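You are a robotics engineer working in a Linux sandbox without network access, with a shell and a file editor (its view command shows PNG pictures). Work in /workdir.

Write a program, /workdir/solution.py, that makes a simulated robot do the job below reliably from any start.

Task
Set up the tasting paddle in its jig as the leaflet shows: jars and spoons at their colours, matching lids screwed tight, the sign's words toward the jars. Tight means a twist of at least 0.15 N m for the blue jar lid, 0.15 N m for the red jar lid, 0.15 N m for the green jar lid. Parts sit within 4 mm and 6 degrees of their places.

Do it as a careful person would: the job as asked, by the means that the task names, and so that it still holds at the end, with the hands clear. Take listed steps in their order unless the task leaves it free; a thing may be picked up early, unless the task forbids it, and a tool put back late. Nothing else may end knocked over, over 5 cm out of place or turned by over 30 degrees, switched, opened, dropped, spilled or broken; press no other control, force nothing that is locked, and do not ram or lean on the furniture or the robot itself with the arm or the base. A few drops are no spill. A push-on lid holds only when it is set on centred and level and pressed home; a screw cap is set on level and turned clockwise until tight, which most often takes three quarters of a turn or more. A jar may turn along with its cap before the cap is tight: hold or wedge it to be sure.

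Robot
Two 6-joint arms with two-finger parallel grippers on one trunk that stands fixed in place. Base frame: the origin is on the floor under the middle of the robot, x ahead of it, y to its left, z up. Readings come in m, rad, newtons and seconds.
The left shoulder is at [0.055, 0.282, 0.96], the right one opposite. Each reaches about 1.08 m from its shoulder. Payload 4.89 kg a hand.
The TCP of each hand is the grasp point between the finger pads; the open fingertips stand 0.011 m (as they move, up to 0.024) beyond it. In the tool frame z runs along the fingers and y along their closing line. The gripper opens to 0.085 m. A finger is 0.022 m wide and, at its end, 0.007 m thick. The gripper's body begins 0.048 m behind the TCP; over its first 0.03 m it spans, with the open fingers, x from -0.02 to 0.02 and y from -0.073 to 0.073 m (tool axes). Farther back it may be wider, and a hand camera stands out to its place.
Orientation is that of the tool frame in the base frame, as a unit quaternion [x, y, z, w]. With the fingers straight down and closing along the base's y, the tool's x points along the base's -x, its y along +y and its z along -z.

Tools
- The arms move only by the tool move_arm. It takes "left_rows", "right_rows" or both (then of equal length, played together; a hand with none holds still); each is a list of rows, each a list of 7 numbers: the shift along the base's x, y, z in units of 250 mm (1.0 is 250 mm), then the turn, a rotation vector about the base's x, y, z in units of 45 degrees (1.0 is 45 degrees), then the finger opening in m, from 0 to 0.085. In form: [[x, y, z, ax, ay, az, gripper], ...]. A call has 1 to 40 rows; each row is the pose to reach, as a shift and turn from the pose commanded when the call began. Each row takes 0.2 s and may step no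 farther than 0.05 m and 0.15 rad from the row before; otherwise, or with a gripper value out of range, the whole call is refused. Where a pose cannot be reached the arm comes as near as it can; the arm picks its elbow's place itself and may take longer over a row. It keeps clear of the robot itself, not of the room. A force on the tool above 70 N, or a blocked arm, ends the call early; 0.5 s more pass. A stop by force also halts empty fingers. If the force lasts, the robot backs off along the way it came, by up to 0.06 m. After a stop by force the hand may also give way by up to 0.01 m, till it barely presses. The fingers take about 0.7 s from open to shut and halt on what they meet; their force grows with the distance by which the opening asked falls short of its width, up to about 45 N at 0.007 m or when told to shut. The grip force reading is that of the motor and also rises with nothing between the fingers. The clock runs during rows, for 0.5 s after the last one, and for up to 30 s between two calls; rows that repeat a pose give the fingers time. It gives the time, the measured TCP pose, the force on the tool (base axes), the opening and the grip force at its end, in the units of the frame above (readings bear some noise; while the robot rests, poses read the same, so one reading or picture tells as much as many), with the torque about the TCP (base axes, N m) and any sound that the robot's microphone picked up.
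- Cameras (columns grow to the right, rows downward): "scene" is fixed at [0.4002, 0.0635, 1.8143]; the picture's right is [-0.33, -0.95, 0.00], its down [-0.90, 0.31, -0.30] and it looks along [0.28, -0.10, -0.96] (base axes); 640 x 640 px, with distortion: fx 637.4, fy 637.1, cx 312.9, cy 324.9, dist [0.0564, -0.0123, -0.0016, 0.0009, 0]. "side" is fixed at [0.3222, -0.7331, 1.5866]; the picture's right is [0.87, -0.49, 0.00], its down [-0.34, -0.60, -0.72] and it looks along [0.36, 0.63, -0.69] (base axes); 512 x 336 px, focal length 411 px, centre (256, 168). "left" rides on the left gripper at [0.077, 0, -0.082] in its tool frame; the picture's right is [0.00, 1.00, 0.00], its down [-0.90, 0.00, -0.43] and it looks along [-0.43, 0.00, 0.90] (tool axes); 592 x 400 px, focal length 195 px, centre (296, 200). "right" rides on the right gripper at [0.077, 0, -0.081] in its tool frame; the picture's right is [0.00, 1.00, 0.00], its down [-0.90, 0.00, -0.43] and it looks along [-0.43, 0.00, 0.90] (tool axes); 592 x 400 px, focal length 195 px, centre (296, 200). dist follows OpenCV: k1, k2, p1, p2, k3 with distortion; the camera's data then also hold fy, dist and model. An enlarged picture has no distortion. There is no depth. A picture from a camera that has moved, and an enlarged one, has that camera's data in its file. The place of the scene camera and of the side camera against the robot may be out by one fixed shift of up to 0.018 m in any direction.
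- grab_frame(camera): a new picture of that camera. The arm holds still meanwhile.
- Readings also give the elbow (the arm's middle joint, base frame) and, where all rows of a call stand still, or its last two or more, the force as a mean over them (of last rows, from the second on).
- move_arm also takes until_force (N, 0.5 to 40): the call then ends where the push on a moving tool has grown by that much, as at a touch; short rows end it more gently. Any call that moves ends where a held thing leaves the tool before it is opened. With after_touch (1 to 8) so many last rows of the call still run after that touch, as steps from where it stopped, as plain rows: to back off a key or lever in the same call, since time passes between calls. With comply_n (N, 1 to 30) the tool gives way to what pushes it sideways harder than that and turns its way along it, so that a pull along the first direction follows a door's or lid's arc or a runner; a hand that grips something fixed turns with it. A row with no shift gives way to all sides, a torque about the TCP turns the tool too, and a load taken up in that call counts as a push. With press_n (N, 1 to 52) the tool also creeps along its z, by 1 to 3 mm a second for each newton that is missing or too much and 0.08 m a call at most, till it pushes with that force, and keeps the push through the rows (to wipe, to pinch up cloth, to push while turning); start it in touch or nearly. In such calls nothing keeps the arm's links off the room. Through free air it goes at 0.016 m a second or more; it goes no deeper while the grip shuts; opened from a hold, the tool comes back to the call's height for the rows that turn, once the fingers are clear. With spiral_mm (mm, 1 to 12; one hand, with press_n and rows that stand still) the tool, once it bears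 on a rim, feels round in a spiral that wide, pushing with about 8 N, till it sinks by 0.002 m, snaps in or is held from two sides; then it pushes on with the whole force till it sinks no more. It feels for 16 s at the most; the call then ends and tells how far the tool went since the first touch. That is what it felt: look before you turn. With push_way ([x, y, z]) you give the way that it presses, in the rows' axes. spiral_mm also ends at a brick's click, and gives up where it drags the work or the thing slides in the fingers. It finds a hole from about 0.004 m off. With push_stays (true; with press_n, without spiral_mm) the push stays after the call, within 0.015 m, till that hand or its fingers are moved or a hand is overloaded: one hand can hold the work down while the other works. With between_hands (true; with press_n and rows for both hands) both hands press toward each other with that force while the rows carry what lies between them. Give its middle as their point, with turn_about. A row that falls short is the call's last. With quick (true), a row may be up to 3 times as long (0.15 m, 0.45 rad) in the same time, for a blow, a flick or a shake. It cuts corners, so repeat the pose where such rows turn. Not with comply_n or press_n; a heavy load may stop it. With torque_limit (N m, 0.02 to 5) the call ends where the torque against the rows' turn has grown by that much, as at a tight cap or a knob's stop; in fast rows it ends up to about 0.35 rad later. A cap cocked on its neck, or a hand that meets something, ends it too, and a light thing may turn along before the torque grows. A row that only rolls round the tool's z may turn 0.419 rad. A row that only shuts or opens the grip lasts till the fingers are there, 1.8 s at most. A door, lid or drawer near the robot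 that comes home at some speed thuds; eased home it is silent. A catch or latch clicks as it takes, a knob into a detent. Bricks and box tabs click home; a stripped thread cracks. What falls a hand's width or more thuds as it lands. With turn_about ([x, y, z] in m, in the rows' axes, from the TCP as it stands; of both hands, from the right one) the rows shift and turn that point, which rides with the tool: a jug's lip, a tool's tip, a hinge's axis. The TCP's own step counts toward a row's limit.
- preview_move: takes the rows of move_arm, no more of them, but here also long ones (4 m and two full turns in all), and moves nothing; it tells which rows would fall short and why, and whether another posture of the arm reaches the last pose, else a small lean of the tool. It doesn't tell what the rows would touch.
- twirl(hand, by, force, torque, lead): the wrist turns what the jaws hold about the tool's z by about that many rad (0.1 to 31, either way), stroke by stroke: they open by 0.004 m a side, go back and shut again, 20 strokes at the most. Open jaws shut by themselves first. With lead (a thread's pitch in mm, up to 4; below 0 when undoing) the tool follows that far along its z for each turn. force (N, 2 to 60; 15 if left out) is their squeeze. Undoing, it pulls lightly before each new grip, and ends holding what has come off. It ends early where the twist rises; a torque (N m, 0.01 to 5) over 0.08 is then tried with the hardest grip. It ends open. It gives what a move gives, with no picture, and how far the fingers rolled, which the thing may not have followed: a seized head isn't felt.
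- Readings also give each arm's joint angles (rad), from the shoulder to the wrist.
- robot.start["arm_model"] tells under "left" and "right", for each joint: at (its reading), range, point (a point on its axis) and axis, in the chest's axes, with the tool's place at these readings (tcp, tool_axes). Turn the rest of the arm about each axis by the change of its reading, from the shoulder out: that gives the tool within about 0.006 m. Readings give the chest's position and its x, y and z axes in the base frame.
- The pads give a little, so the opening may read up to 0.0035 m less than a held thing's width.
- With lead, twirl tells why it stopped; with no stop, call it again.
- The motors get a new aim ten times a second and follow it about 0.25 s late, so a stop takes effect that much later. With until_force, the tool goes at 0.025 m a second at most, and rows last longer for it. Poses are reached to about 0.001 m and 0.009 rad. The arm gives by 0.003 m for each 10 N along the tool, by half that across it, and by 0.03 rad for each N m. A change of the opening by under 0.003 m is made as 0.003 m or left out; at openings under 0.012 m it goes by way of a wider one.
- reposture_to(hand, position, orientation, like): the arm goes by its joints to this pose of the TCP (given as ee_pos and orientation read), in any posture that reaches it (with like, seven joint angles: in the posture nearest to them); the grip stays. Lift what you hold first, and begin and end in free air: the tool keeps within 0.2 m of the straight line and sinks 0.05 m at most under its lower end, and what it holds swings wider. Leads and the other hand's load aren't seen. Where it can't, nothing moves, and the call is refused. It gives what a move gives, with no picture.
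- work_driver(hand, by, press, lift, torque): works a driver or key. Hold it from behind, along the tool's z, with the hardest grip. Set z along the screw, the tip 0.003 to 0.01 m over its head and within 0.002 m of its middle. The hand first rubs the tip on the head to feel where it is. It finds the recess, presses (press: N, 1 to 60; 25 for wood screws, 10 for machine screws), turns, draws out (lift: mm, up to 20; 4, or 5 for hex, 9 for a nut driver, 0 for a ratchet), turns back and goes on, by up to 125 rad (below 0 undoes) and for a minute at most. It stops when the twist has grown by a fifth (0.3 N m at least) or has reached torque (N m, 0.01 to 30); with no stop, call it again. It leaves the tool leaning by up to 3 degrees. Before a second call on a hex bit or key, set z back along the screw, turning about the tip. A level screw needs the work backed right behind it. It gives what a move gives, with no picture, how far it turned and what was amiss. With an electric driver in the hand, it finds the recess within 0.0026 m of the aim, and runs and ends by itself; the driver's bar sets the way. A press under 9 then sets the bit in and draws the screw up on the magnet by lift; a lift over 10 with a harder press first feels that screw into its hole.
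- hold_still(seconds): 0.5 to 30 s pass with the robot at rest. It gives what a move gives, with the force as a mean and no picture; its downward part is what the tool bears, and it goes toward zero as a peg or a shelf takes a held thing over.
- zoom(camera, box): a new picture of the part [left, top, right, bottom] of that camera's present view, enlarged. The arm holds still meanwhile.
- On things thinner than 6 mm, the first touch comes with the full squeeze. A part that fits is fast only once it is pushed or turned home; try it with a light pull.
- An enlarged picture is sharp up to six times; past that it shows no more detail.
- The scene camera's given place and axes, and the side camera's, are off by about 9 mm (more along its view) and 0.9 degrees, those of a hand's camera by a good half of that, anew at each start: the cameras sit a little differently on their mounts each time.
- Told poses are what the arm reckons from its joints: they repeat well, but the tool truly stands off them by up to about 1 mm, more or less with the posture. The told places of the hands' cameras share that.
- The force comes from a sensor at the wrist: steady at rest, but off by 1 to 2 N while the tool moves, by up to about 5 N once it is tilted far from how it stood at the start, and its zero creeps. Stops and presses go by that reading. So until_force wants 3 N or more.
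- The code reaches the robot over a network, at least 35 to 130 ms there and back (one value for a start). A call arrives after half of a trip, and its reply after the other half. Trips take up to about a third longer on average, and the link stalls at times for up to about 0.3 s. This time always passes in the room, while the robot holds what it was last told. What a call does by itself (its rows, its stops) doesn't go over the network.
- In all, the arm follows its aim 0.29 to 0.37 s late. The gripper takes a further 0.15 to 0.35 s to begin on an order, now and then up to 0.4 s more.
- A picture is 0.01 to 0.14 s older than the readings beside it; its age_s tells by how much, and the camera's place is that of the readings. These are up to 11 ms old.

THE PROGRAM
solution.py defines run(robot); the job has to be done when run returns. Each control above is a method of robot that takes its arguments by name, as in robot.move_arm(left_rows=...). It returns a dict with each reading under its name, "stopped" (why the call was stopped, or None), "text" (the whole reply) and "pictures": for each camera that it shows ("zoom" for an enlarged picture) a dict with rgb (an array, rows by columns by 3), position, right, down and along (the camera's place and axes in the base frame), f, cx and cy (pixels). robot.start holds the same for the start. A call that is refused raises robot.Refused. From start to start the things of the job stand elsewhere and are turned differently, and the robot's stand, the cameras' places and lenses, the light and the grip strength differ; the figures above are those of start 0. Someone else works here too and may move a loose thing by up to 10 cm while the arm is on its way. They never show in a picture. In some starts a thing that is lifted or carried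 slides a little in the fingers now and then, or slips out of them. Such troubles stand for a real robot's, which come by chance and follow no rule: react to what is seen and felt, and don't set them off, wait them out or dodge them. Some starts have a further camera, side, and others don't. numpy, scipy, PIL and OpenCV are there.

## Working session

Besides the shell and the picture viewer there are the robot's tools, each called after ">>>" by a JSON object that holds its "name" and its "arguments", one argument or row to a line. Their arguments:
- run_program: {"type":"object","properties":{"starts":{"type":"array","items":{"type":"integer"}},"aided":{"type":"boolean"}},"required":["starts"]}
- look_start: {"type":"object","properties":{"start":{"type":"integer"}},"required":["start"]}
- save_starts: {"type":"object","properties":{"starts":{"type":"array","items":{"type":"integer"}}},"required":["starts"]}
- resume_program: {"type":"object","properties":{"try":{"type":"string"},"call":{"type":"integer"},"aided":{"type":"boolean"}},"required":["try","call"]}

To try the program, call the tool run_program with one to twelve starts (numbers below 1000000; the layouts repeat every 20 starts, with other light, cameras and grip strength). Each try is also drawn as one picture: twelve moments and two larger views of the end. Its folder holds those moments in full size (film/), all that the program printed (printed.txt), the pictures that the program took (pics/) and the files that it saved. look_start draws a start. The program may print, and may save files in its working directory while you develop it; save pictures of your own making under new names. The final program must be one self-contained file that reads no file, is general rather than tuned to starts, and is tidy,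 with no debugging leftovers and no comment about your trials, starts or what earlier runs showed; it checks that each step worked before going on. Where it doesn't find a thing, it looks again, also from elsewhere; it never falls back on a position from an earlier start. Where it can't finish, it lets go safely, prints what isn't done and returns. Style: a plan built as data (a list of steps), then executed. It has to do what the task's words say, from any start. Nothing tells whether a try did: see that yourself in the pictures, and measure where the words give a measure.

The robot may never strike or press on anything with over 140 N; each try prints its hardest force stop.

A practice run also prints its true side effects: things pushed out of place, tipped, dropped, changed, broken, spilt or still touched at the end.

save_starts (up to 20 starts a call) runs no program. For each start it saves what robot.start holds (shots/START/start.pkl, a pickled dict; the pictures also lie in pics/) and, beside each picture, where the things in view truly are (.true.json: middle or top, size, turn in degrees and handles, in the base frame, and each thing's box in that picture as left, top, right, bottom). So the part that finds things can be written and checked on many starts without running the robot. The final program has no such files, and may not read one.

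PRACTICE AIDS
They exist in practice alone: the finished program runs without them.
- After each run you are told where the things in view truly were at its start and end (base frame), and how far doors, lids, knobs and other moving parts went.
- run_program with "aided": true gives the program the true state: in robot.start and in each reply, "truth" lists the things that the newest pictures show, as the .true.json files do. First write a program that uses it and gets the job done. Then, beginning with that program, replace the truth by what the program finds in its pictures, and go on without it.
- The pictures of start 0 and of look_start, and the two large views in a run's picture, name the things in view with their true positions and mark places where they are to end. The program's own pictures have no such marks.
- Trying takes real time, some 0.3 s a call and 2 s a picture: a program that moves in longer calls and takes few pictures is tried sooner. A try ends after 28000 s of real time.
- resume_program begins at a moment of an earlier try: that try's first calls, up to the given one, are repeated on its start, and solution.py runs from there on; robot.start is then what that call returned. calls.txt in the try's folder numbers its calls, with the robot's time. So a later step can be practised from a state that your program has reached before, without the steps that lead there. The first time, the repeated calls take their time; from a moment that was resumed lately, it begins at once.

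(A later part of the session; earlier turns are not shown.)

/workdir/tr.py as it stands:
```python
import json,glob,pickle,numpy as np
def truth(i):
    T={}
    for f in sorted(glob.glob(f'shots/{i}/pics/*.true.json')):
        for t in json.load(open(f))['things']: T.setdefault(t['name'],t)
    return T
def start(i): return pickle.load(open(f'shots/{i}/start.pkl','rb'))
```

```bash
cd /workdir; python3 -c "
from tr import *
for i in range(20):
    T=truth(i); s=start(i)
    b=T.get('tasting sign')
    o=np.array(b['centre'])-[0.108,0.26,0]; o[2]=0
    print('---',i,len(s['pictures']),o[:2].round(3),np.round(s['left_ee_pos'],2),np.round(s['right_ee_pos'],2),end=' ')
    for n in sorted(T):
        t=T[n]
        if 'yaw' not in t: print('??',t); continue
        if 'jar' in n: print('  ',n[0]+('L' if 'lid' in n else 'J'),(np.array(t['centre'])-o).round(3).tolist(),t['tilt'] or '',end=';' )
        elif 'spoon' in n: 
            if i>12: print(n[0]+'S',(np.array(t['centre'])-o).round(3).tolist()[1],end=';')
        elif t['yaw']!=-90: print(t)
    print()
" | sed 's/, /,/g; s/  */ /g'
python3 -c "
import pickle, numpy as np
from PIL import Image
ims=[np.array(Image.fromarray(pickle.load(open(f'shots/{i}/start.pkl','rb'))['pictures']['scene']['rgb']).resize((400,400),Image.LANCZOS)) for i in range(8,20)]
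Image.fromarray(np.vstack([np.hstack(ims[k:k+4]) for k in (0,4,8)])).save(f'tmp/screst.png')
"
```

```text
--- 0 4 [ 0.775 -0.075] [0.69 0.26 0.99] [ 0.41 -0.59 1.01] bL [-0.149,-0.147,0.755] ; bJ [0.001,0.194,0.773] ; gL [-0.03,-0.193,0.755] ; gJ [-0.17,0.233,0.769] 13; rL [-0.108,-0.311,0.755] ; rJ [-0.077,0.351,0.773] ;
--- 1 4 [0.775 0.075] [0.59 0.46 1.1 ] [ 0.64 -0.08 1. ] bL [-0.108,-0.171,0.755] ; bJ [0.003,0.192,0.773] ; gL [0.007,-0.216,0.755] ; gJ [-0.177,0.231,0.765] ; rL [-0.049,-0.325,0.755] ; rJ [0.008,0.345,0.773] ;
--- 2 4 [0.775 0.125] [0.51 0.37 1.03] [ 0.6 -0.12 1.08] bL [-0.09,-0.123,0.755] ; bJ [-0.052,0.218,0.773] ; gL [-0.072,-0.204,0.755] ; gJ [-0.189,0.243,0.762] 90; rL [0.016,-0.317,0.755] ; rJ [0.072,0.282,0.773] ;
--- 3 4 [0.775 0.075] [0.58 0.43 1.03] [ 0.56 -0.07 1.04] bL [-0.087,-0.127,0.755] ; bJ [-0.002,0.233,0.773] ; gL [-0.005,-0.21,0.755] ; gJ [-0.145,0.153,0.773] ; rL [-0.068,-0.308,0.755] ; rJ [-0.05,0.3,0.773] ;
--- 4 4 [0.675 0.075] [0.53 0.35 1.03] [ 0.56 -0.02 1.09] bL [-0.112,-0.169,0.755] ; bJ [-0.065,0.225,0.773] ; gL [-0.046,-0.23,0.755] ; gJ [-0.162,0.183,0.77] 19; rL [-0.051,-0.356,0.755] ; rJ [0.018,0.329,0.773] ;
--- 5 4 [0.675 0.075] [0.55 0.52 1.08] [ 0.56 -0.04 1.01] bL [-0.097,-0.182,0.755] ; bJ [-0.022,0.182,0.773] ; gL [-0.005,-0.21,0.755] ; gJ [-0.116,0.232,0.773] ; rL [-0.077,-0.397,0.747] ; rJ [0.066,0.381,0.769] 13;
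--- 6 4 [0.725 0.025] [0.54 0.34 1. ] [ 0.59 -0.13 1.08] bL [-0.111,-0.133,0.755] ; bJ [0.005,0.202,0.773] ; gL [-0.018,-0.224,0.755] ; gJ [-0.149,0.146,0.773] ; rL [-0.054,-0.297,0.755] ; rJ [-0.016,0.335,0.773] ;
--- 7 4 [0.825 0.025] [0.6 0.37 1.05] [ 0.56 -0.07 1.06] bL [-0.152,-0.219,0.755] 20; bJ [-0.033,0.236,0.773] ; gL [0.01,-0.226,0.755] ; gJ [-0.125,0.224,0.773] ; rL [0.012,-0.343,0.755] ; rJ [-0.035,0.381,0.769] 13;
--- 8 4 [0.625 0.075] [0.62 0.47 1.09] [ 0.55 -0.08 1.08] bL [-0.121,-0.201,0.755] ; bJ [-0.069,0.211,0.773] ; gL [-0.005,-0.21,0.755] ; gJ [-0.161,0.192,0.77] 20; rL [0.011,-0.391,0.747] ; rJ [-0.056,0.328,0.773] ;
--- 9 4 [ 0.675 -0.025] [0.56 0.26 1.08] [ 0.55 -0.12 1. ] bL [-0.145,-0.229,0.755] ; bJ [-0.056,0.222,0.773] ; gL [0.002,-0.184,0.755] ; gJ [-0.14,0.21,0.773] ; rL [-0.08,-0.388,0.747] ; rJ [-0.035,0.346,0.773] ;
--- 10 4 [0.725 0.025] [0.68 0.44 1.02] [ 0.55 -0.11 1.03] bL [-0.117,-0.193,0.755] ; bJ [-0.012,0.187,0.773] ; gL [-0.044,-0.189,0.755] ; gJ [-0.098,0.242,0.773] ; rL [0.009,-0.318,0.755] ; rJ [-0.033,0.326,0.773] ;
--- 11 4 [ 0.725 -0.025] [0.58 0.31 1.02] [ 0.64 -0.24 1.01] bL [-0.109,-0.12,0.755] ; bJ [-0.042,0.179,0.773] ; gL [-0.041,-0.219,0.755] ; gJ [-0.112,0.167,0.773] ; rL [-0.055,-0.334,0.755] ; rJ [-0.003,0.379,0.769] 14;
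--- 12 4 [0.725 0.125] [0.57 0.42 1.07] [ 0.56 -0. 1.08] bL [-0.106,-0.164,0.755] ; bJ [-0.02,0.21,0.773] ; gL [-0.029,-0.211,0.755] ; gJ [-0.169,0.226,0.769] 14; rL [0.007,-0.313,0.755] ; rJ [-0.045,0.331,0.773] ;
--- 13 4 [0.675 0.125] [0.47 0.49 1.04] [ 0.46 -0.49 1.01] bL [-0.147,-0.239,0.755] ; bJ [-0.03,0.241,0.773] ;bS -0.32; gL [-0.02,-0.174,0.755] ; gJ [-0.111,0.165,0.773] ;gS -0.26;?? {'name': 'orange t-shirt','centre': [0.665,-0.578,0.768],'corners': [[0.648,-0.445,0.743],[0.582,-0.551,0.759],[0.69,-0.686,0.765],[0.759,-0.536,0.742]],'top_z': 0.814,'own_corners': [[0.667,-0.534,0.742],[0.655,-0.604,0.741],[0.731,-0.555,0.751],[0.695,-0.504,0.741]],'lies_open': 0.19,'neck': [0.699,-0.522,0.754]}
 rL [-0.004,-0.375,0.752] 13; rJ [-0.044,0.313,0.773] ;rS -0.2;
--- 14 4 [ 0.725 -0.025] [0.51 0.38 1.03] [ 0.58 -0.19 1.06] bL [-0.133,-0.186,0.755] ; bJ [-0.005,0.227,0.773] ;bS -0.32; gL [-0.053,-0.181,0.755] ; gJ [-0.113,0.193,0.773] ;gS -0.26; rL [-0.066,-0.289,0.755] ; rJ [0.03,0.415,0.765] ;rS -0.2;
--- 15 4 [0.625 0.075] [0.49 0.34 1.08] [ 0.55 -0.09 1.02] bL [-0.154,-0.163,0.754] 19; bJ [0.01,0.188,0.773] ;bS -0.32; gL [-0.03,-0.213,0.755] ; gJ [-0.178,0.183,0.765] ;gS -0.26; rL [-0.08,-0.346,0.755] ; rJ [-0.021,0.326,0.773] ;rS -0.2;
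--- 16 4 [0.775 0.025] [0.6 0.4 1.01] [ 0.62 -0.12 1.02] bL [-0.14,-0.208,0.755] ; bJ [0.015,0.186,0.773] ;bS -0.32; gL [-0.066,-0.197,0.755] ; gJ [-0.174,0.16,0.769] 11;gS -0.26; rL [-0.034,-0.295,0.755] ; rJ [0.023,0.258,0.773] ;rS -0.2;
--- 17 4 [0.775 0.125] [0.6 0.5 1.07] [ 0.55 -0.09 1.1 ] bL [-0.093,-0.156,0.755] ; bJ [-0.067,0.18,0.773] ;bS -0.32; gL [-0.005,-0.21,0.755] ; gJ [-0.144,0.148,0.773] ;gS -0.26; rL [0.016,-0.315,0.755] ; rJ [-0.046,0.406,0.765] ;rS -0.2;
--- 18 4 [0.725 0.075] [0.55 0.46 1.01] [ 0.55 -0.08 1.03] bL [-0.154,-0.225,0.754] 19; bJ [-0.042,0.228,0.773] ;bS -0.32; gL [-0.024,-0.192,0.755] ; gJ [-0.121,0.176,0.773] ;gS -0.26; rL [0.012,-0.275,0.755] ; rJ [-0.038,0.292,0.773] ;rS -0.2;
--- 19 4 [0.675 0.125] [0.56 0.49 1.08] [ 0.56 -0.03 1.04] bL [-0.152,-0.172,0.755] 21; bJ [-0.088,0.173,0.773] ;bS -0.32; gL [-0.015,-0.194,0.755] ; gJ [-0.174,0.236,0.765] ;gS -0.26; rL [-0.02,-0.3,0.755] ; rJ [-0.023,0.37,0.771] 23;rS -0.2;
```

View /workdir/tmp/screst.png

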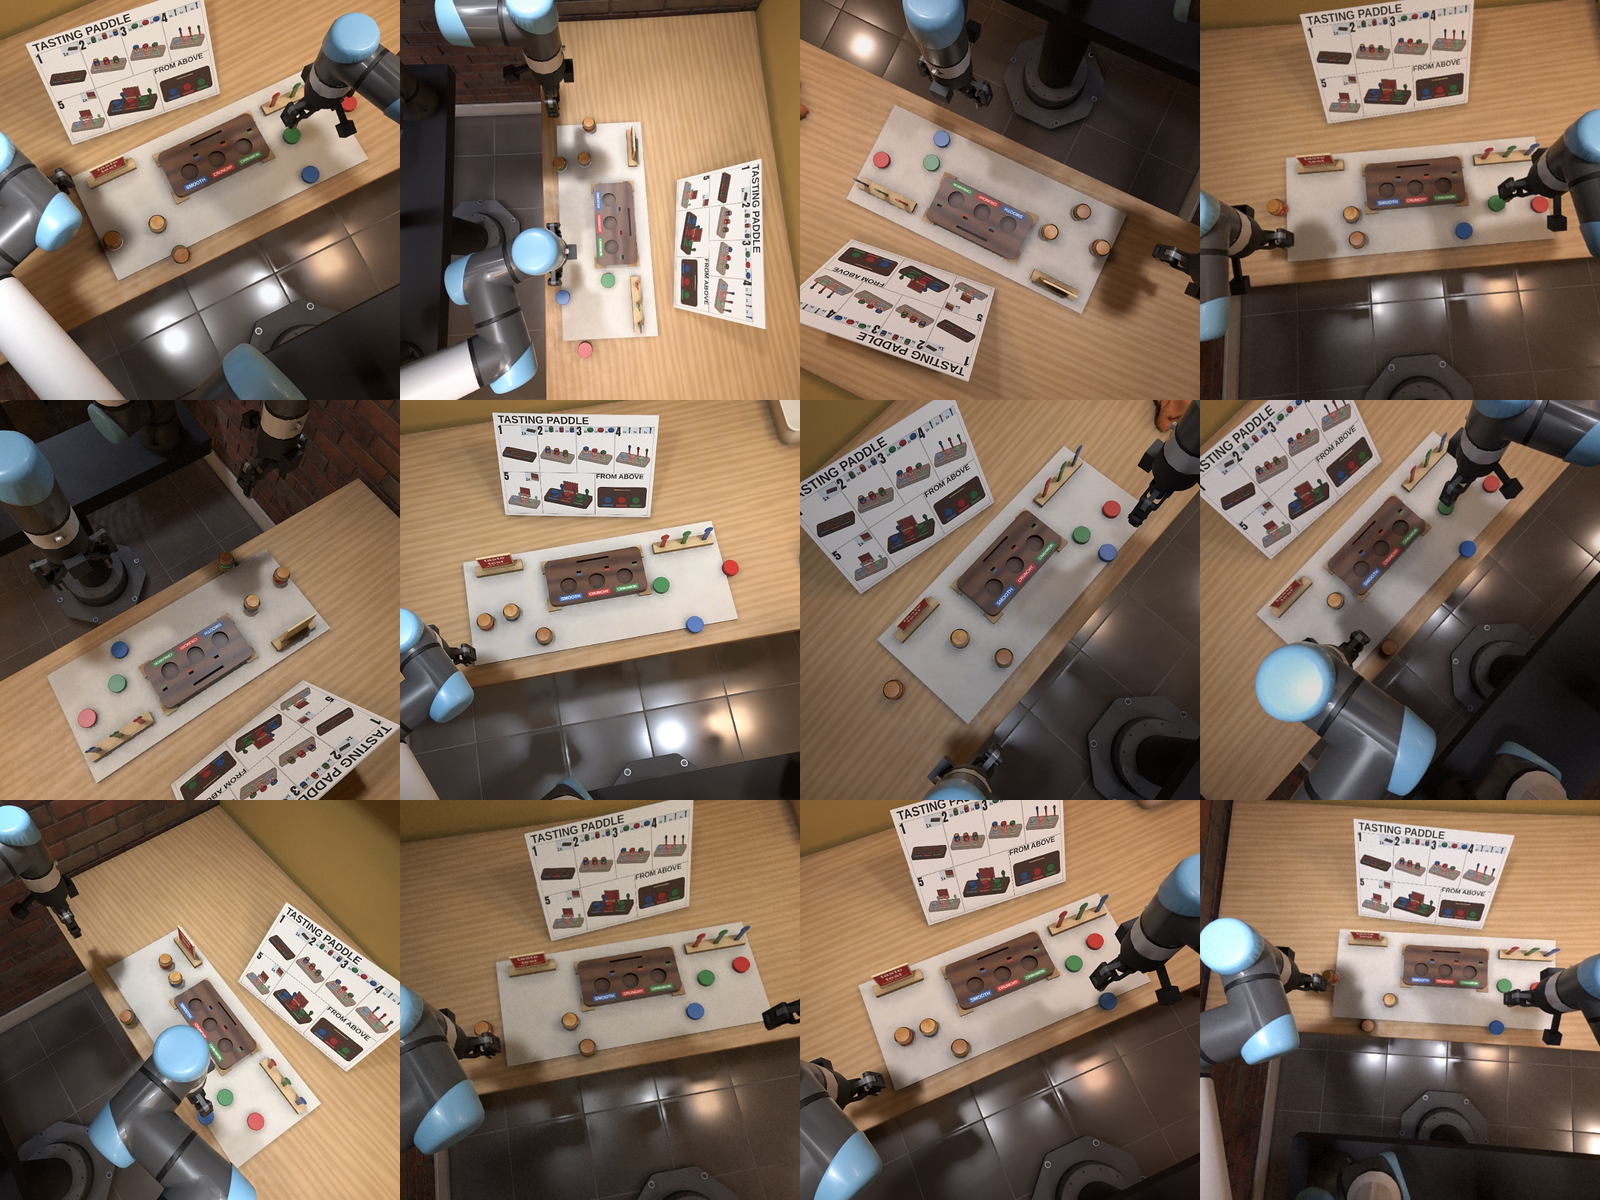

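```bash
cd /workdir; cat > solution.py <<'E'
import numpy as np, pickle
from PIL import Image
def run(robot):
    def z(name,cam,box):
        r=robot.zoom(camera=cam,box=box)
        p=r['pictures']['zoom']
        print(name,{k:(v.shape if k=='rgb' else v) for k,v in p.items()}, r['t'] if 't' in r else list(r))
        Image.fromarray(p['rgb']).save(f'z_{name}.png')
    z('leaf','scene',[140,0,430,190])
    z('leaf2','scene',[245,50,425,150])
    z('leafside','side',[320,50,512,240])
    z('paddle','scene',[200,160,390,330])
    z('spoons','side',[325,180,415,270])
    z('sign','side',[225,80,305,160])
    z('jars','side',[170,100,260,170])
    z('lids','side',[240,210,340,310])
    z('pside','side',[235,130,345,230])
    z('lh','left',[180,70,330,230])
    print(robot.start.keys())
    print([a for a in dir(robot) if not a.startswith('_')])
E
```

```text
(no output)
```

>>> {"name": "run_program", "arguments": {
  "starts": [0],
  "aided": true
}}

```text
start 0: the program ran to its end; ended at 3 s after 10 calls; force stops 0; side effects: none; picture: runs/002_start0/film.png
truly, at the start (base frame, m): blue sample jar middle [0.776, 0.119, 0.773], turned -9.0 degrees; blue tasting spoon middle [0.863, -0.395, 0.798], turned -90.0 degrees; red sample jar middle [0.698, 0.276, 0.773], turned 3.0 degrees; red tasting spoon middle [0.863, -0.275, 0.798], turned -90.0 degrees; green sample jar middle [0.605, 0.158, 0.769], turned 115.0 degrees; green tasting spoon middle [0.863, -0.335, 0.798], turned -90.0 degrees; tasting sign middle [0.883, 0.185, 0.8], turned -90.0 degrees; blue jar lid middle [0.626, -0.222, 0.755], turned -86.0 degrees; red jar lid middle [0.667, -0.386, 0.755], turned 18.0 degrees; green jar lid middle [0.745, -0.268, 0.755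], turned -4.0 degrees; walnut paddle middle [0.81, -0.075, 0.761], turned -90.0 degrees; tasting board middle [0.775, -0.075, 0.752], turned -90.0 degrees
truly, at the end (base frame, m): blue sample jar middle [0.776, 0.119, 0.773], turned -9.0 degrees; blue tasting spoon middle [0.863, -0.395, 0.798], turned -90.0 degrees; red sample jar middle [0.698, 0.276, 0.773], turned 3.0 degrees; red tasting spoon middle [0.863, -0.275, 0.798], turned -90.0 degrees; green sample jar middle [0.605, 0.158, 0.769], turned 115.0 degrees; green tasting spoon middle [0.863, -0.335, 0.798], turned -90.0 degrees; tasting sign middle [0.883, 0.185, 0.8], turned -90.0 degrees; blue jar lid middle [0.626, -0.222, 0.755], turned -86.0 degrees; red jar lid middle [0.667, -0.386, 0.755], turned 18.0 degrees; green jar lid middle [0.745, -0.268, 0.755], turned -4.0 degrees; walnut paddle middle [0.81, -0.075, 0.761], turned -90.0 degrees; tasting board middle [0.775, -0.075, 0.752], turned -90.0 degrees
: array([ 0.8713, -0.4907,  0.    ]), 'down': array([-0.3387, -0.6014, -0.7236]), 'along': array([ 0.3551,  0.6305, -0.6902]), 'f': 1535.5, 'cx': -169.6, 'cy': -44.8, 'age_s': 0.044, 'rgb': (336, 512, 3)} ['stopped', 'text', '3.73 times; it has an f, cx and cy of its own', 'truth', 'pictures']
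sign {'position': array([ 0.3222, -0.7331,  1.5866]), 'right': array([ 0.8713, -0.4907,  0.    ]), 'down': array([-0.3387, -0.6014, -0.7236]), 'along': array([ 0.3551,  0.6305, -0.6902]), 'f': 1727.5, 'cx': 218.2, 'cy': 369.6, 'age_s': 0.043, 'rgb': (336, 512, 3)} ['stopped', 'text', '4.20 times; it has an f, cx and cy of its own', 'truth', 'pictures']
jars {'position': array([ 0.3222, -0.7331,  1.5866]), 'right': array([ 0.8713, -0.4907,  0.    ]), 'down': array([-0.3387, -0.6014, -0.7236]), 'along': array([ 0.3551,  0.6305, -0.6902]), 'f': 1974.2, 'cx': 452.8, 'cy': 326.4, 'age_s': 0.022, 'rgb': (336, 512, 3)} ['stopped', 'text', '4.80 times; it has an f, cx and cy of its own', 'truth', 'pictures']
lids {'position': array([ 0.3222, -0.7331,  1.5866]), 'right': array([ 0.8713, -0.4907,  0.    ]), 'down': array([-0.3387, -0.6014, -0.7236]), 'along': array([ 0.3551,  0.6305, -0.6902]), 'f': 1382.0, 'cx': 141.8, 'cy': -141.1, 'age_s': 0.041, 'rgb': (336, 512, 3)} ['stopped', 'text', '3.36 times; it has an f, cx and cy of its own', 'truth', 'pictures']
pside {'position': array([ 0.3222, -0.7331,  1.5866]), 'right': array([ 0.8713, -0.4907,  0.    ]), 'down': array([-0.3387, -0.6014, -0.7236]), 'along': array([ 0.3551,  0.6305, -0.6902]), 'f': 1382.0, 'cx': 141.8, 'cy': 127.7, 'age_s': 0.036, 'rgb': (336, 512, 3)} ['stopped', 'text', '3.36 times; it has an f, cx and cy of its own', 'truth', 'pictures']
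lh {'position': array([0.6127, 0.2642, 1.076 ]), 'right': array([ 3.e-04,  1.e+00, -9.e-04]), 'down': array([9.031e-01, 1.000e-04, 4.294e-01]), 'along': array([ 4.294e-01, -9.000e-04, -9.031e-01]), 'f': 487.8, 'cx': 398.5, 'cy': 325.0, 'age_s': 0.016, 'rgb': (400, 592, 3)} ['stopped', 'text', '2.50 times; it has an f, cx and cy of its own', 'truth', 'pictures']
dict_keys(['stopped', 'text', 't', 'left_ee_pos', 'left_orientation', 'left_ft_force', 'left_wrist_torque', 'left_opening', 'left_grasp_force', 'left_joint angles', 'left_elbow', 'right_ee_pos', 'right_orientation', 'right_ft_force', 'right_wrist_torque', 'right_opening', 'right_grasp_force', 'right_joint angles', 'right_elbow', 'chest position', 'chest axes', 'truth', 'pictures', 'arm_model'])
['Refused', 'start']
```

```bash
cd /workdir; ls runs/002_start0 runs/002_start0/*/; cat runs/002_start0/calls.txt; cd runs/002_start0; python3 -c "
from PIL import Image
import glob
def sheet(fs,out,cols):
    ims=[Image.open(f) for f in fs]
    w=max(i.width for i in ims);h=max(i.height for i in ims)
    S=Image.new('RGB',(w*cols,h*((len(ims)+cols-1)//cols)))
    for k,i in enumerate(ims): S.paste(i,(k%cols*w,k//cols*h))
    S.save(out)
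f=lambda n: glob.glob(f'**/z_{n}.png',recursive=True)[0]
sheet([f(n) for n in ['leaf','leaf2','paddle','leafside']],'/workdir/tmp/a.png',2)
sheet([f(n) for n in ['spoons','sign','jars','lids','pside','lh']],'/workdir/tmp/b.png',3)
"
```

```text
runs/002_start0:
calls.txt
film
film.png
pics
printed.txt
solution.py
z_jars.png
z_leaf.png
z_leaf2.png
z_leafside.png
z_lh.png
z_lids.png
z_paddle.png
z_pside.png
z_sign.png
z_spoons.png

runs/002_start0/film/:
00_0s.png
01_0s.png
02_0s.png
03_0s.png
04_0s.png
05_0s.png
06_3s.png
07_3s.png
08_3s.png
09_3s.png
10_3s.png
11_3s.png

runs/002_start0/pics/:
000_left.json
000_left.png
000_right.json
000_right.png
000_scene.json
000_scene.png
000_side.json
000_side.png
001_zoom.json
001_zoom.png
002_zoom.json
002_zoom.png
003_zoom.json
003_zoom.png
004_zoom.json
004_zoom.png
005_zoom.json
005_zoom.png
006_zoom.json
006_zoom.png
007_zoom.json
007_zoom.png
008_zoom.json
008_zoom.png
009_zoom.json
009_zoom.png
010_zoom.json
010_zoom.png
1 0.1 s zoom
2 0.5 s zoom
3 1.0 s zoom
4 1.2 s zoom
5 1.6 s zoom
6 1.8 s zoom
7 2.0 s zoom
8 2.3 s zoom
9 2.5 s zoom
10 2.7 s zoom
```

View /workdir/tmp/a.png

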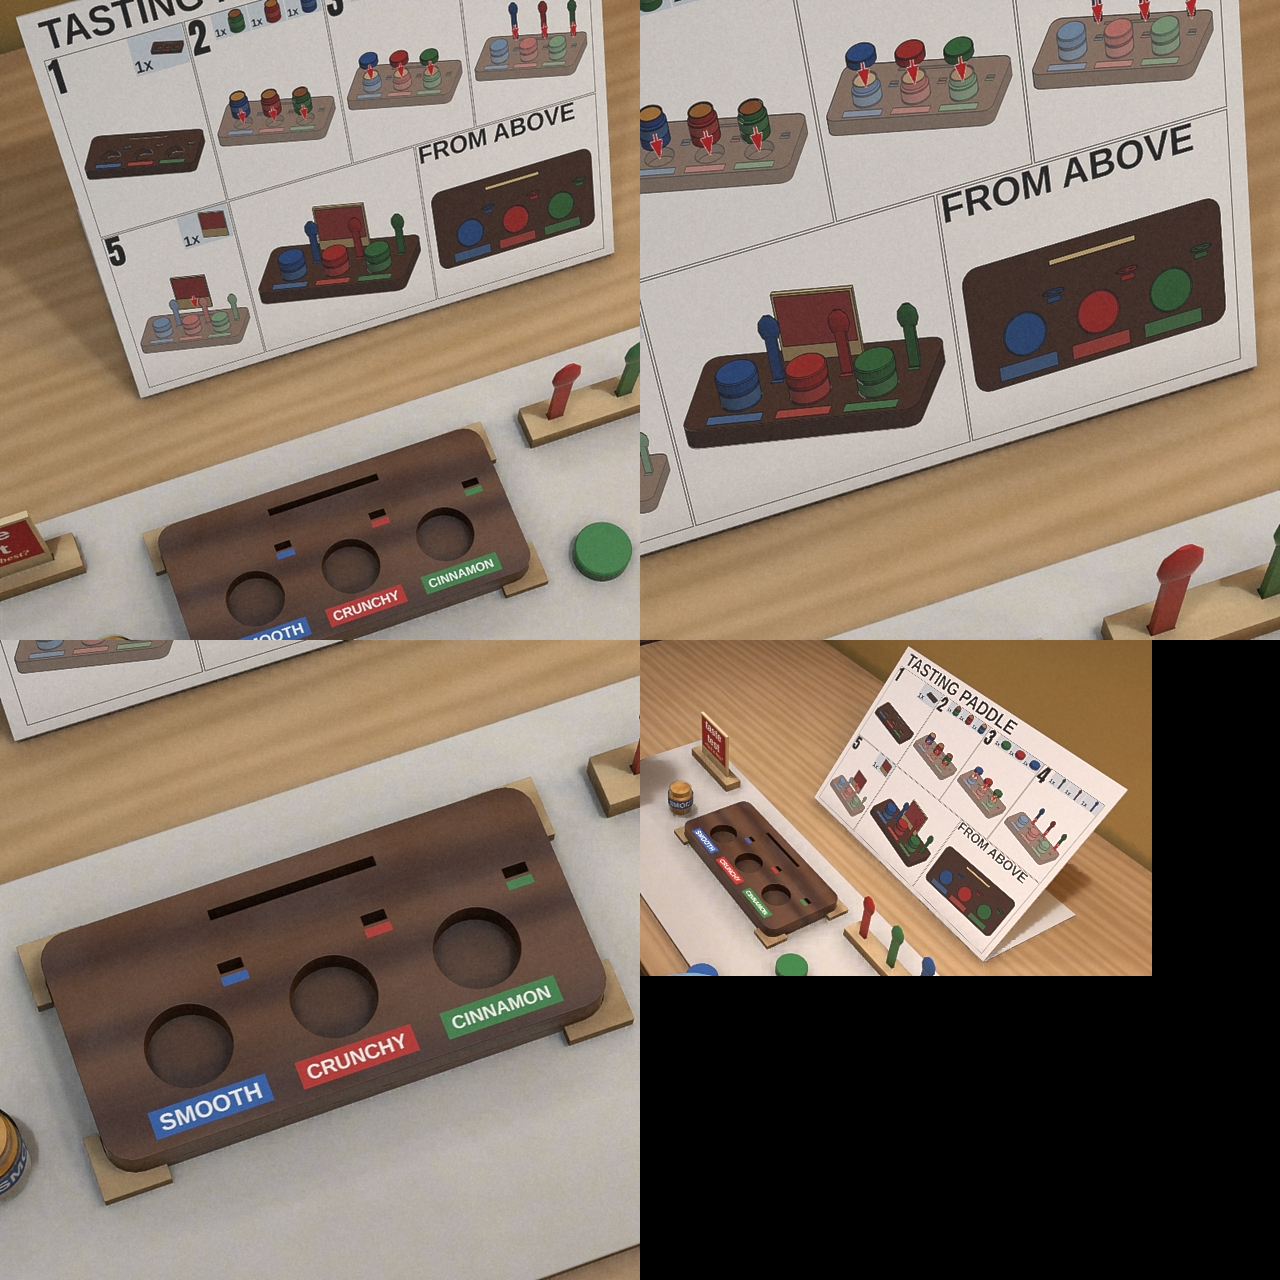

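View /workdir/tmp/b.png

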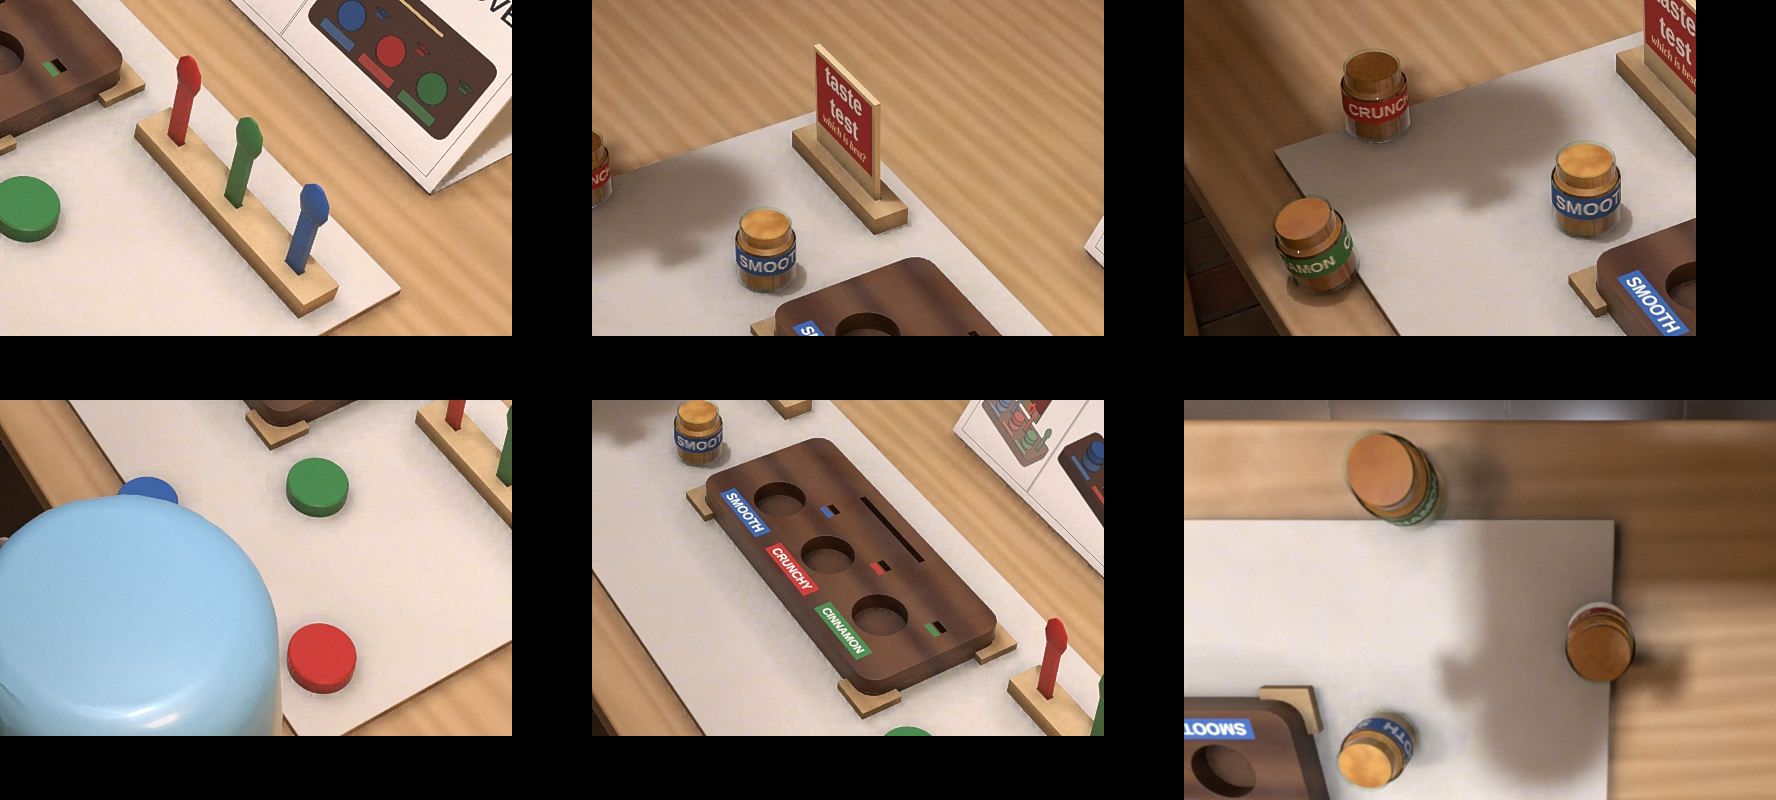

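```bash
cd /workdir
cat > kin.py <<'E'
import numpy as np
from scipy.spatial.transform import Rotation as Rot
from scipy.optimize import least_squares
from tr import *
S=start(0)
def fk(m,q):
    R=np.eye(3);t=np.zeros(3);pts=[]
    for a,p,d in zip(np.array(m['axis']),np.array(m['point']),np.array(q)-m['at']):
        pts.append(R@p+t)
        if not a.any(): continue
        Ri=Rot.from_rotvec(a/np.linalg.norm(a)*d).as_matrix()
        t=t+R@(p-Ri@p);R=R@Ri
    return R@m['tcp']+t+[0,0,.96],R@np.array(m['tool_axes']).T,np.array(pts)+[0,0,.96]
DOWN=np.diag([-1.,1,-1])
def ik(h,p,R,q0=None):
    m=S['arm_model'][h];q0=np.array(m['at'] if q0 is None else q0)
    idx=[0,1,3,4,5,6];lo=np.array(m['range'])[idx,0];hi=np.array(m['range'])[idx,1]
    def full(x):q=q0.copy();q[idx]=x;return q
    def res(x):
        P,Q,_=fk(m,full(x));return np.r_[P-p,0.3*Rot.from_matrix(Q@R.T).as_rotvec()]
    s=least_squares(res,np.clip(q0[idx],lo+1e-3,hi-1e-3),bounds=(lo,hi))
    return full(s.x),np.linalg.norm(s.fun)
def ori(yaw=0,lx=0,ly=0):
    return Rot.from_euler('zxy',[yaw,lx,ly],degrees=True).as_matrix()@DOWN
if __name__=='__main__':
    for h,p,name in [('left',[.905,.025,.84],'signslot7'),('left',[.933,.285,.87],'sign7'),('right',[.88,.07,.87],'bluespoon7'),('right',[.913,-.175,.9],'rack7'),('right',[.85,.1,.82],'lid7'),('left',[.85,-.05,.82],'jar7'),('right',[.8,.2,.82],'lid2'),('left',[.8,-.15,.82],'jar0'),('right',[.83,.17,.87],'spoon2'),('left',[.855,-.075,.88],'sign0')]:
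        out=[]
        s=1 if h=='left' else -1
        for lx,ly in [(0,0),(-15*s,0),(-30*s,0),(0,-10),(0,-20)]:
            q,e=ik(h,np.array(p),ori(0,lx,ly));out.append(f'({lx},{ly}) e{e*1000:.0f} elb{q[3]:.2f}')
        print(name,h,out)
E
python3 kin.py
```

```text
signslot7 left ['(0,0) e11 elb0.03', '(-15,0) e0 elb0.34', '(-30,0) e0 elb0.58', '(0,-10) e0 elb0.49', '(0,-20) e0 elb0.77']
sign7 left ['(0,0) e0 elb0.54', '(-15,0) e0 elb0.61', '(-30,0) e0 elb0.66', '(0,-10) e0 elb0.85', '(0,-20) e0 elb1.07']
bluespoon7 right ['(0,0) e32 elb0.03', '(15,0) e7 elb0.03', '(30,0) e0 elb0.44', '(0,-10) e4 elb0.03', '(0,-20) e0 elb0.54']
rack7 right ['(0,0) e0 elb0.43', '(15,0) e0 elb0.60', '(30,0) e0 elb0.71', '(0,-10) e0 elb0.78', '(0,-20) e0 elb1.01']
lid7 right ['(0,0) e19 elb0.03', '(15,0) e0 elb0.30', '(30,0) e0 elb0.62', '(0,-10) e0 elb0.32', '(0,-20) e0 elb0.65']
jar7 left ['(0,0) e0 elb0.11', '(-15,0) e0 elb0.57', '(-30,0) e0 elb0.78', '(0,-10) e0 elb0.61', '(0,-20) e0 elb0.84']
lid2 right ['(0,0) e34 elb0.03', '(15,0) e4 elb0.03', '(30,0) e0 elb0.55', '(0,-10) e10 elb0.03', '(0,-20) e0 elb0.41']
jar0 left ['(0,0) e10 elb0.03', '(-15,0) e0 elb0.50', '(-30,0) e0 elb0.76', '(0,-10) e0 elb0.45', '(0,-20) e0 elb0.71']
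spoon2 right ['(0,0) e43 elb0.03', '(15,0) e14 elb0.03', '(30,0) e0 elb0.41', '(0,-10) e17 elb0.03', '(0,-20) e0 elb0.31']
sign0 left ['(0,0) e19 elb0.03', '(-15,0) e0 elb0.29', '(-30,0) e0 elb0.62', '(0,-10) e0 elb0.34', '(0,-20) e0 elb0.68']
```

```bash
cd /workdir; cat > vis.py <<'E'
import numpy as np, cv2, json
from PIL import Image
def load(path):
    c=json.load(open(path+'.json')); c={k:(np.array(v) if isinstance(v,list) else v) for k,v in c.items()}
    c['rgb']=np.array(Image.open(path+'.png').convert('RGB')); return c
def project(c,P):
    d=np.asarray(P,float)-c['position']; z=d@c['along']; x=d@c['right']/z; y=d@c['down']/z
    if c.get('dist') is not None:
        k1,k2,p1,p2,k3=c['dist']; r=x*x+y*y; s=1+k1*r+k2*r*r+k3*r**3
        x,y=x*s+2*p1*x*y+p2*(r+2*x*x), y*s+p1*(r+2*y*y)+2*p2*x*y
    return np.stack([c['cx']+c['f']*x,c['cy']+c.get('fy',c['f'])*y],-1)
def rect(c,x0,x1,y0,y1,z,res):
    X,Y=np.meshgrid(np.arange(x1,x0,-res),np.arange(y1,y0,-res),indexing='ij')
    uv=project(c,np.stack([X,Y,np.full_like(X,z)],-1)).astype(np.float32)-0.5
    return cv2.remap(c['rgb'],uv[...,0],uv[...,1],cv2.INTER_CUBIC)
def sheet(ims,out,cols,scale=1):
    ims=[Image.open(i) if isinstance(i,str) else Image.fromarray(i) for i in ims]
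    if scale!=1: ims=[i.resize((int(i.width*scale),int(i.height*scale)),Image.LANCZOS) for i in ims]
    w=max(i.width for i in ims);h=max(i.height for i in ims)
    S=Image.new('RGB',(w*cols,h*((len(ims)+cols-1)//cols)))
    for k,i in enumerate(ims): S.paste(i,(k%cols*w,k//cols*h))
    S.save(out)
E
python3 -c "
from vis import *
c=load('runs/002_start0/pics/004_zoom')
im=rect(c,.71,.91,-.235,.085,.774,0.00025)
Image.fromarray(im).save('tmp/a.png')
"
```

```text
(no output)
```

View /workdir/tmp/a.png

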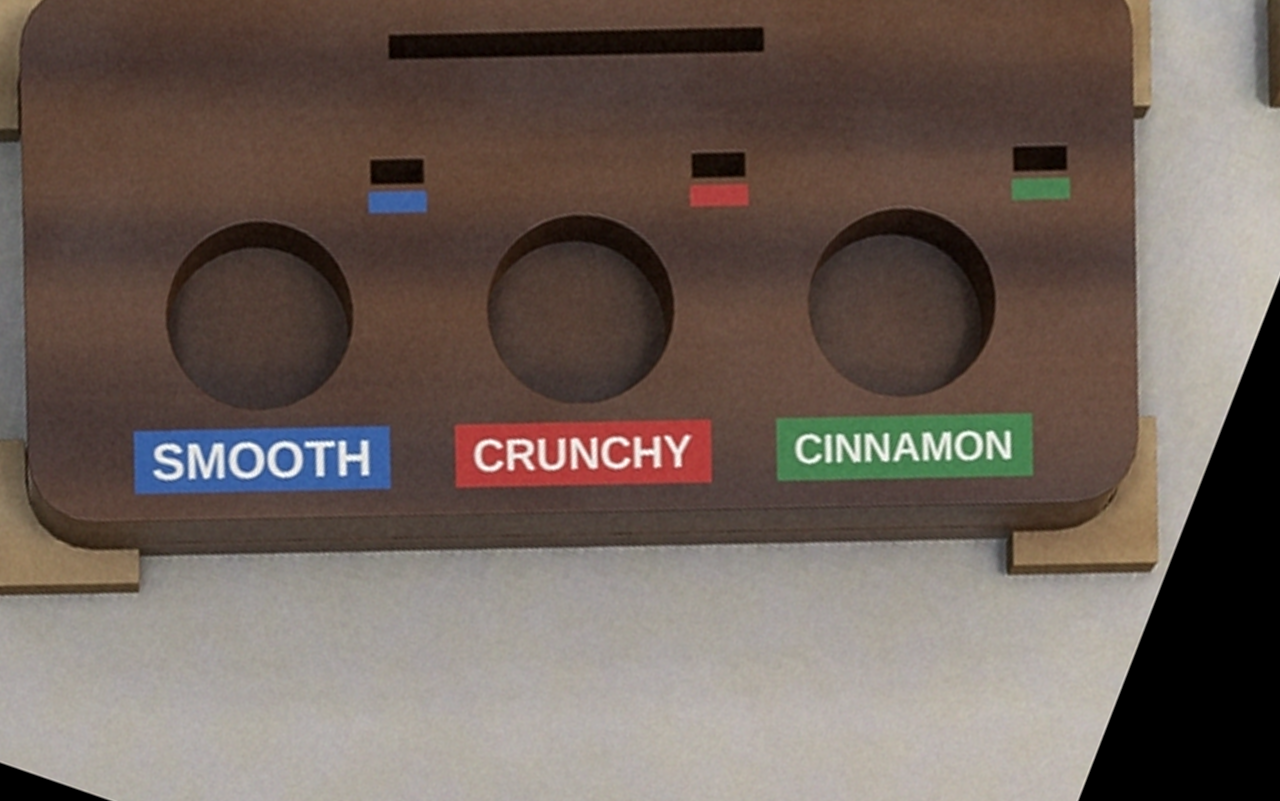

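```bash
cd /workdir; cat > explib.py <<'E'
import numpy as np, pickle
from scipy.spatial.transform import Rotation as Rot
np.set_printoptions(precision=4,suppress=True,linewidth=200)
DOWN=np.diag([-1.,1,-1])
def ori(yaw=0,lx=0,ly=0):
    return Rot.from_euler('zxy',[yaw,lx,ly],degrees=True).as_matrix()@DOWN
class X:
    def __init__(s,robot):
        s.robot=robot; s.r=robot.start; s.g={h:float(np.clip(s.r[h+'_opening'],0,.085)) for h in('left','right')}; s.T={}; s.note(robot.start); s.n=0
    def note(s,r):
        if 'left_ee_pos' in r: s.r=r
        tr=r.get('truth')
        if tr:
            for t in (tr['things'] if isinstance(tr,dict) else tr): s.T[t['name']]=t
        return r
    def pos(s,h): return np.array(s.r[h+'_ee_pos'])
    def rot(s,h): return Rot.from_quat(s.r[h+'_orientation']).as_matrix()
    def show(s,h,tag=''):
        r=s.r;print(tag,'t',r['t'],s.pos(h),Rot.from_matrix(s.rot(h)@DOWN.T).as_euler('zxy',degrees=True).round(2),'F',r[h+'_ft_force'],'T',r[h+'_wrist_torque'],'o',r[h+'_opening'],r[h+'_grasp_force'],r['stopped'],[ (k,v) for k,v in r.items() if not k.startswith(('left','right','chest')) and k not in('t','text','truth','pictures','stopped')])
    def go(s,h,p=None,R=None,g=None,step=.04,rs=.13,hold=0,tag=None,**kw):
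        dp=np.zeros(3) if p is None else np.array(p)-s.pos(h)
        dr=np.zeros(3) if R is None else Rot.from_matrix(R@s.rot(h).T).as_rotvec()
        return s.by(h,dp,dr,g,step,rs,hold,tag,**kw)
    def by(s,h,dp=(0,0,0),dr=(0,0,0),g=None,step=.04,rs=.13,hold=0,tag=None,**kw):
        dp=np.array(dp,float);dr=np.array(dr,float)
        if g is not None: s.g[h]=g
        n=int(max(1,np.ceil(np.linalg.norm(dp)/step),np.ceil(np.linalg.norm(dr)/rs)))
        rows=[[*map(float,dp*k/n/.25),*map(float,dr*k/n/(np.pi/4)),s.g[h]] for k in list(range(1,n+1))+[n]*hold]
        r=s.note(s.robot.move_arm(**{h+'_rows':rows},**kw))
        if tag: s.show(h,tag)
        return r
    def pic(s,cam,name):
        r=s.note(s.robot.grab_frame(camera=cam));p=r['pictures'][cam];s.save(p,name,cam);return p
    def save(s,p,name,cam):
        p=dict(p);p['cam']=cam
        if cam in('left','right'): p['tcp']=s.pos(cam);p['R']=s.rot(cam);p['open']=s.r[cam+'_opening']
        p['truth']=dict(s.T)
        pickle.dump(p,open(name+'.pkl','wb'))
    def zoom(s,cam,box,name):
        r=s.note(s.robot.zoom(camera=cam,box=[int(b) for b in box]));p=r['pictures']['zoom'];s.save(p,name,cam);return p
    def zoomat(s,cam,P,half,name):
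        if cam in('left','right'):
            R=s.rot(cam);c=dict(position=s.pos(cam)+R@[.077,0,-.082],right=R@[0,1,0],down=R@[-.903,0,-.429],along=R@[-.429,0,.903],f=195,cx=296,cy=200);W,H=592,400
        else:
            c=s.robot.start['pictures'][cam] if cam in s.robot.start['pictures'] else None; H,W=c['rgb'].shape[:2]
        d=np.array(P)-c['position'];z=d@c['along'];u=c['cx']+c['f']*(d@c['right'])/z;v=c['cy']+c['f']*(d@c['down'])/z;k=max(half*c['f']/z,H/12)
        return s.zoom(cam,[max(0,u-k),max(0,v-k),min(W,u+k),min(H,v+k)],name)
    def c(s,n): return np.array(s.T[n]['centre'])
E
cat > e1.py <<'E'
def run(robot):
    x=X(robot);L,Rr='left','right'
    print(type(robot.start['truth']))
    pad=x.c('walnut paddle'); J=x.c('green sample jar'); Ld=x.c('green jar lid')
    rec=pad+[-.016,-.078,.013]
    pv=robot.preview_move(left_rows=[[0,0,-.1,0,0,0,.085],[2,0,0,0,0,0,.085]]);print(pv)
    x.go(Rr,[Ld[0],Ld[1]-.05,.95],ori(),tag='r')
    x.go(L,[J[0],J[1],.86],ori(),tag='over')
    x.go(L,[J[0],J[1],.86],ori(),tag='over2')
    x.pic(L,'a_over');x.zoomat(L,J,.04,'a_overz')
    x.go(L,[J[0],J[1],.792],step=.02,tag='down')
    x.pic(L,'a_down')
    r=x.go(L,g=.035,tag='grip');print(r['text'],list(r['pictures']))
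    x.by(L,[0,0,.06],tag='lift')
    x.pic(L,'a_held');x.zoomat(L,x.pos(L)-[0,0,.02],.04,'a_heldz')
    x.go(L,[rec[0],rec[1],.85],ori(),tag='overrec')
    x.go(L,[rec[0],rec[1],.823],ori(),tag='overrec')
    x.go(L,[rec[0],rec[1],.823],ori(),tag='overrec')
    x.pic(L,'a_rec');x.zoomat(L,x.pos(L)-[0,0,.03],.04,'a_recz')
    r=x.by(L,[0,0,-.03],step=.002,until_force=5,tag='ins')
    print(x.T['green sample jar'])
    r=x.by(L,hold=3,press_n=10,spiral_mm=3,tag='spiral');print(r['text'])
    x.go(L,g=.06,tag='open')
    x.by(L,[0,0,.08],tag='up')
    x.zoomat('side',rec+[0,0,.02],.03,'a_side');print(x.T['green sample jar'])
    x.go(L,[.6,.3,.95],tag='away')
    x.go(Rr,[Ld[0],Ld[1],.83],ori(),g=.07,tag='overlid')
    x.go(Rr,[Ld[0],Ld[1],.83],ori(),g=.07,tag='overlid')
    x.pic(Rr,'b_over');x.zoomat(Rr,Ld,.04,'b_overz')
    x.go(Rr,[Ld[0],Ld[1],.772],step=.02,tag='down')
    x.go(Rr,g=.035,tag='grip')
    x.by(Rr,[0,0,.08],tag='lift')
    x.pic(Rr,'b_held');x.zoomat(Rr,x.pos(Rr)-[0,0,.02],.04,'b_heldz');print(x.T['green jar lid'])
    x.go(Rr,[rec[0],rec[1],.85],ori(),tag='overjar')
    x.go(Rr,[rec[0],rec[1],.836],ori(),tag='overjar')
    x.zoomat(Rr,x.pos(Rr)-[0,0,.03],.04,'b_jarz')
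    x.by(Rr,[0,0,-.025],step=.002,until_force=5,tag='touch')
    x.zoomat('side',rec+[0,0,.02],.03,'b_side');print(x.T['green jar lid'],x.T['green sample jar'])
    x.zoomat(Rr,x.pos(Rr)-[0,0,.03],.04,'b_touchz')
    for k in range(3):
        r=x.note(robot.twirl(hand=Rr,by=3.0,force=20,torque=.2,lead=3));x.show(Rr,'twirl');print(r['text'].split('t:')[0],r['text'][-300:])
        x.zoomat('side',rec+[0,0,.02],.03,f'b_side{k}');print(x.T['green jar lid'],x.T['green sample jar'])
    x.by(Rr,[0,0,.08],g=.06,tag='up')
    x.zoomat(Rr,rec+[0,0,.02],.04,'b_endz')
E
cat explib.py e1.py > solution.py
```

```text
(no output)
```

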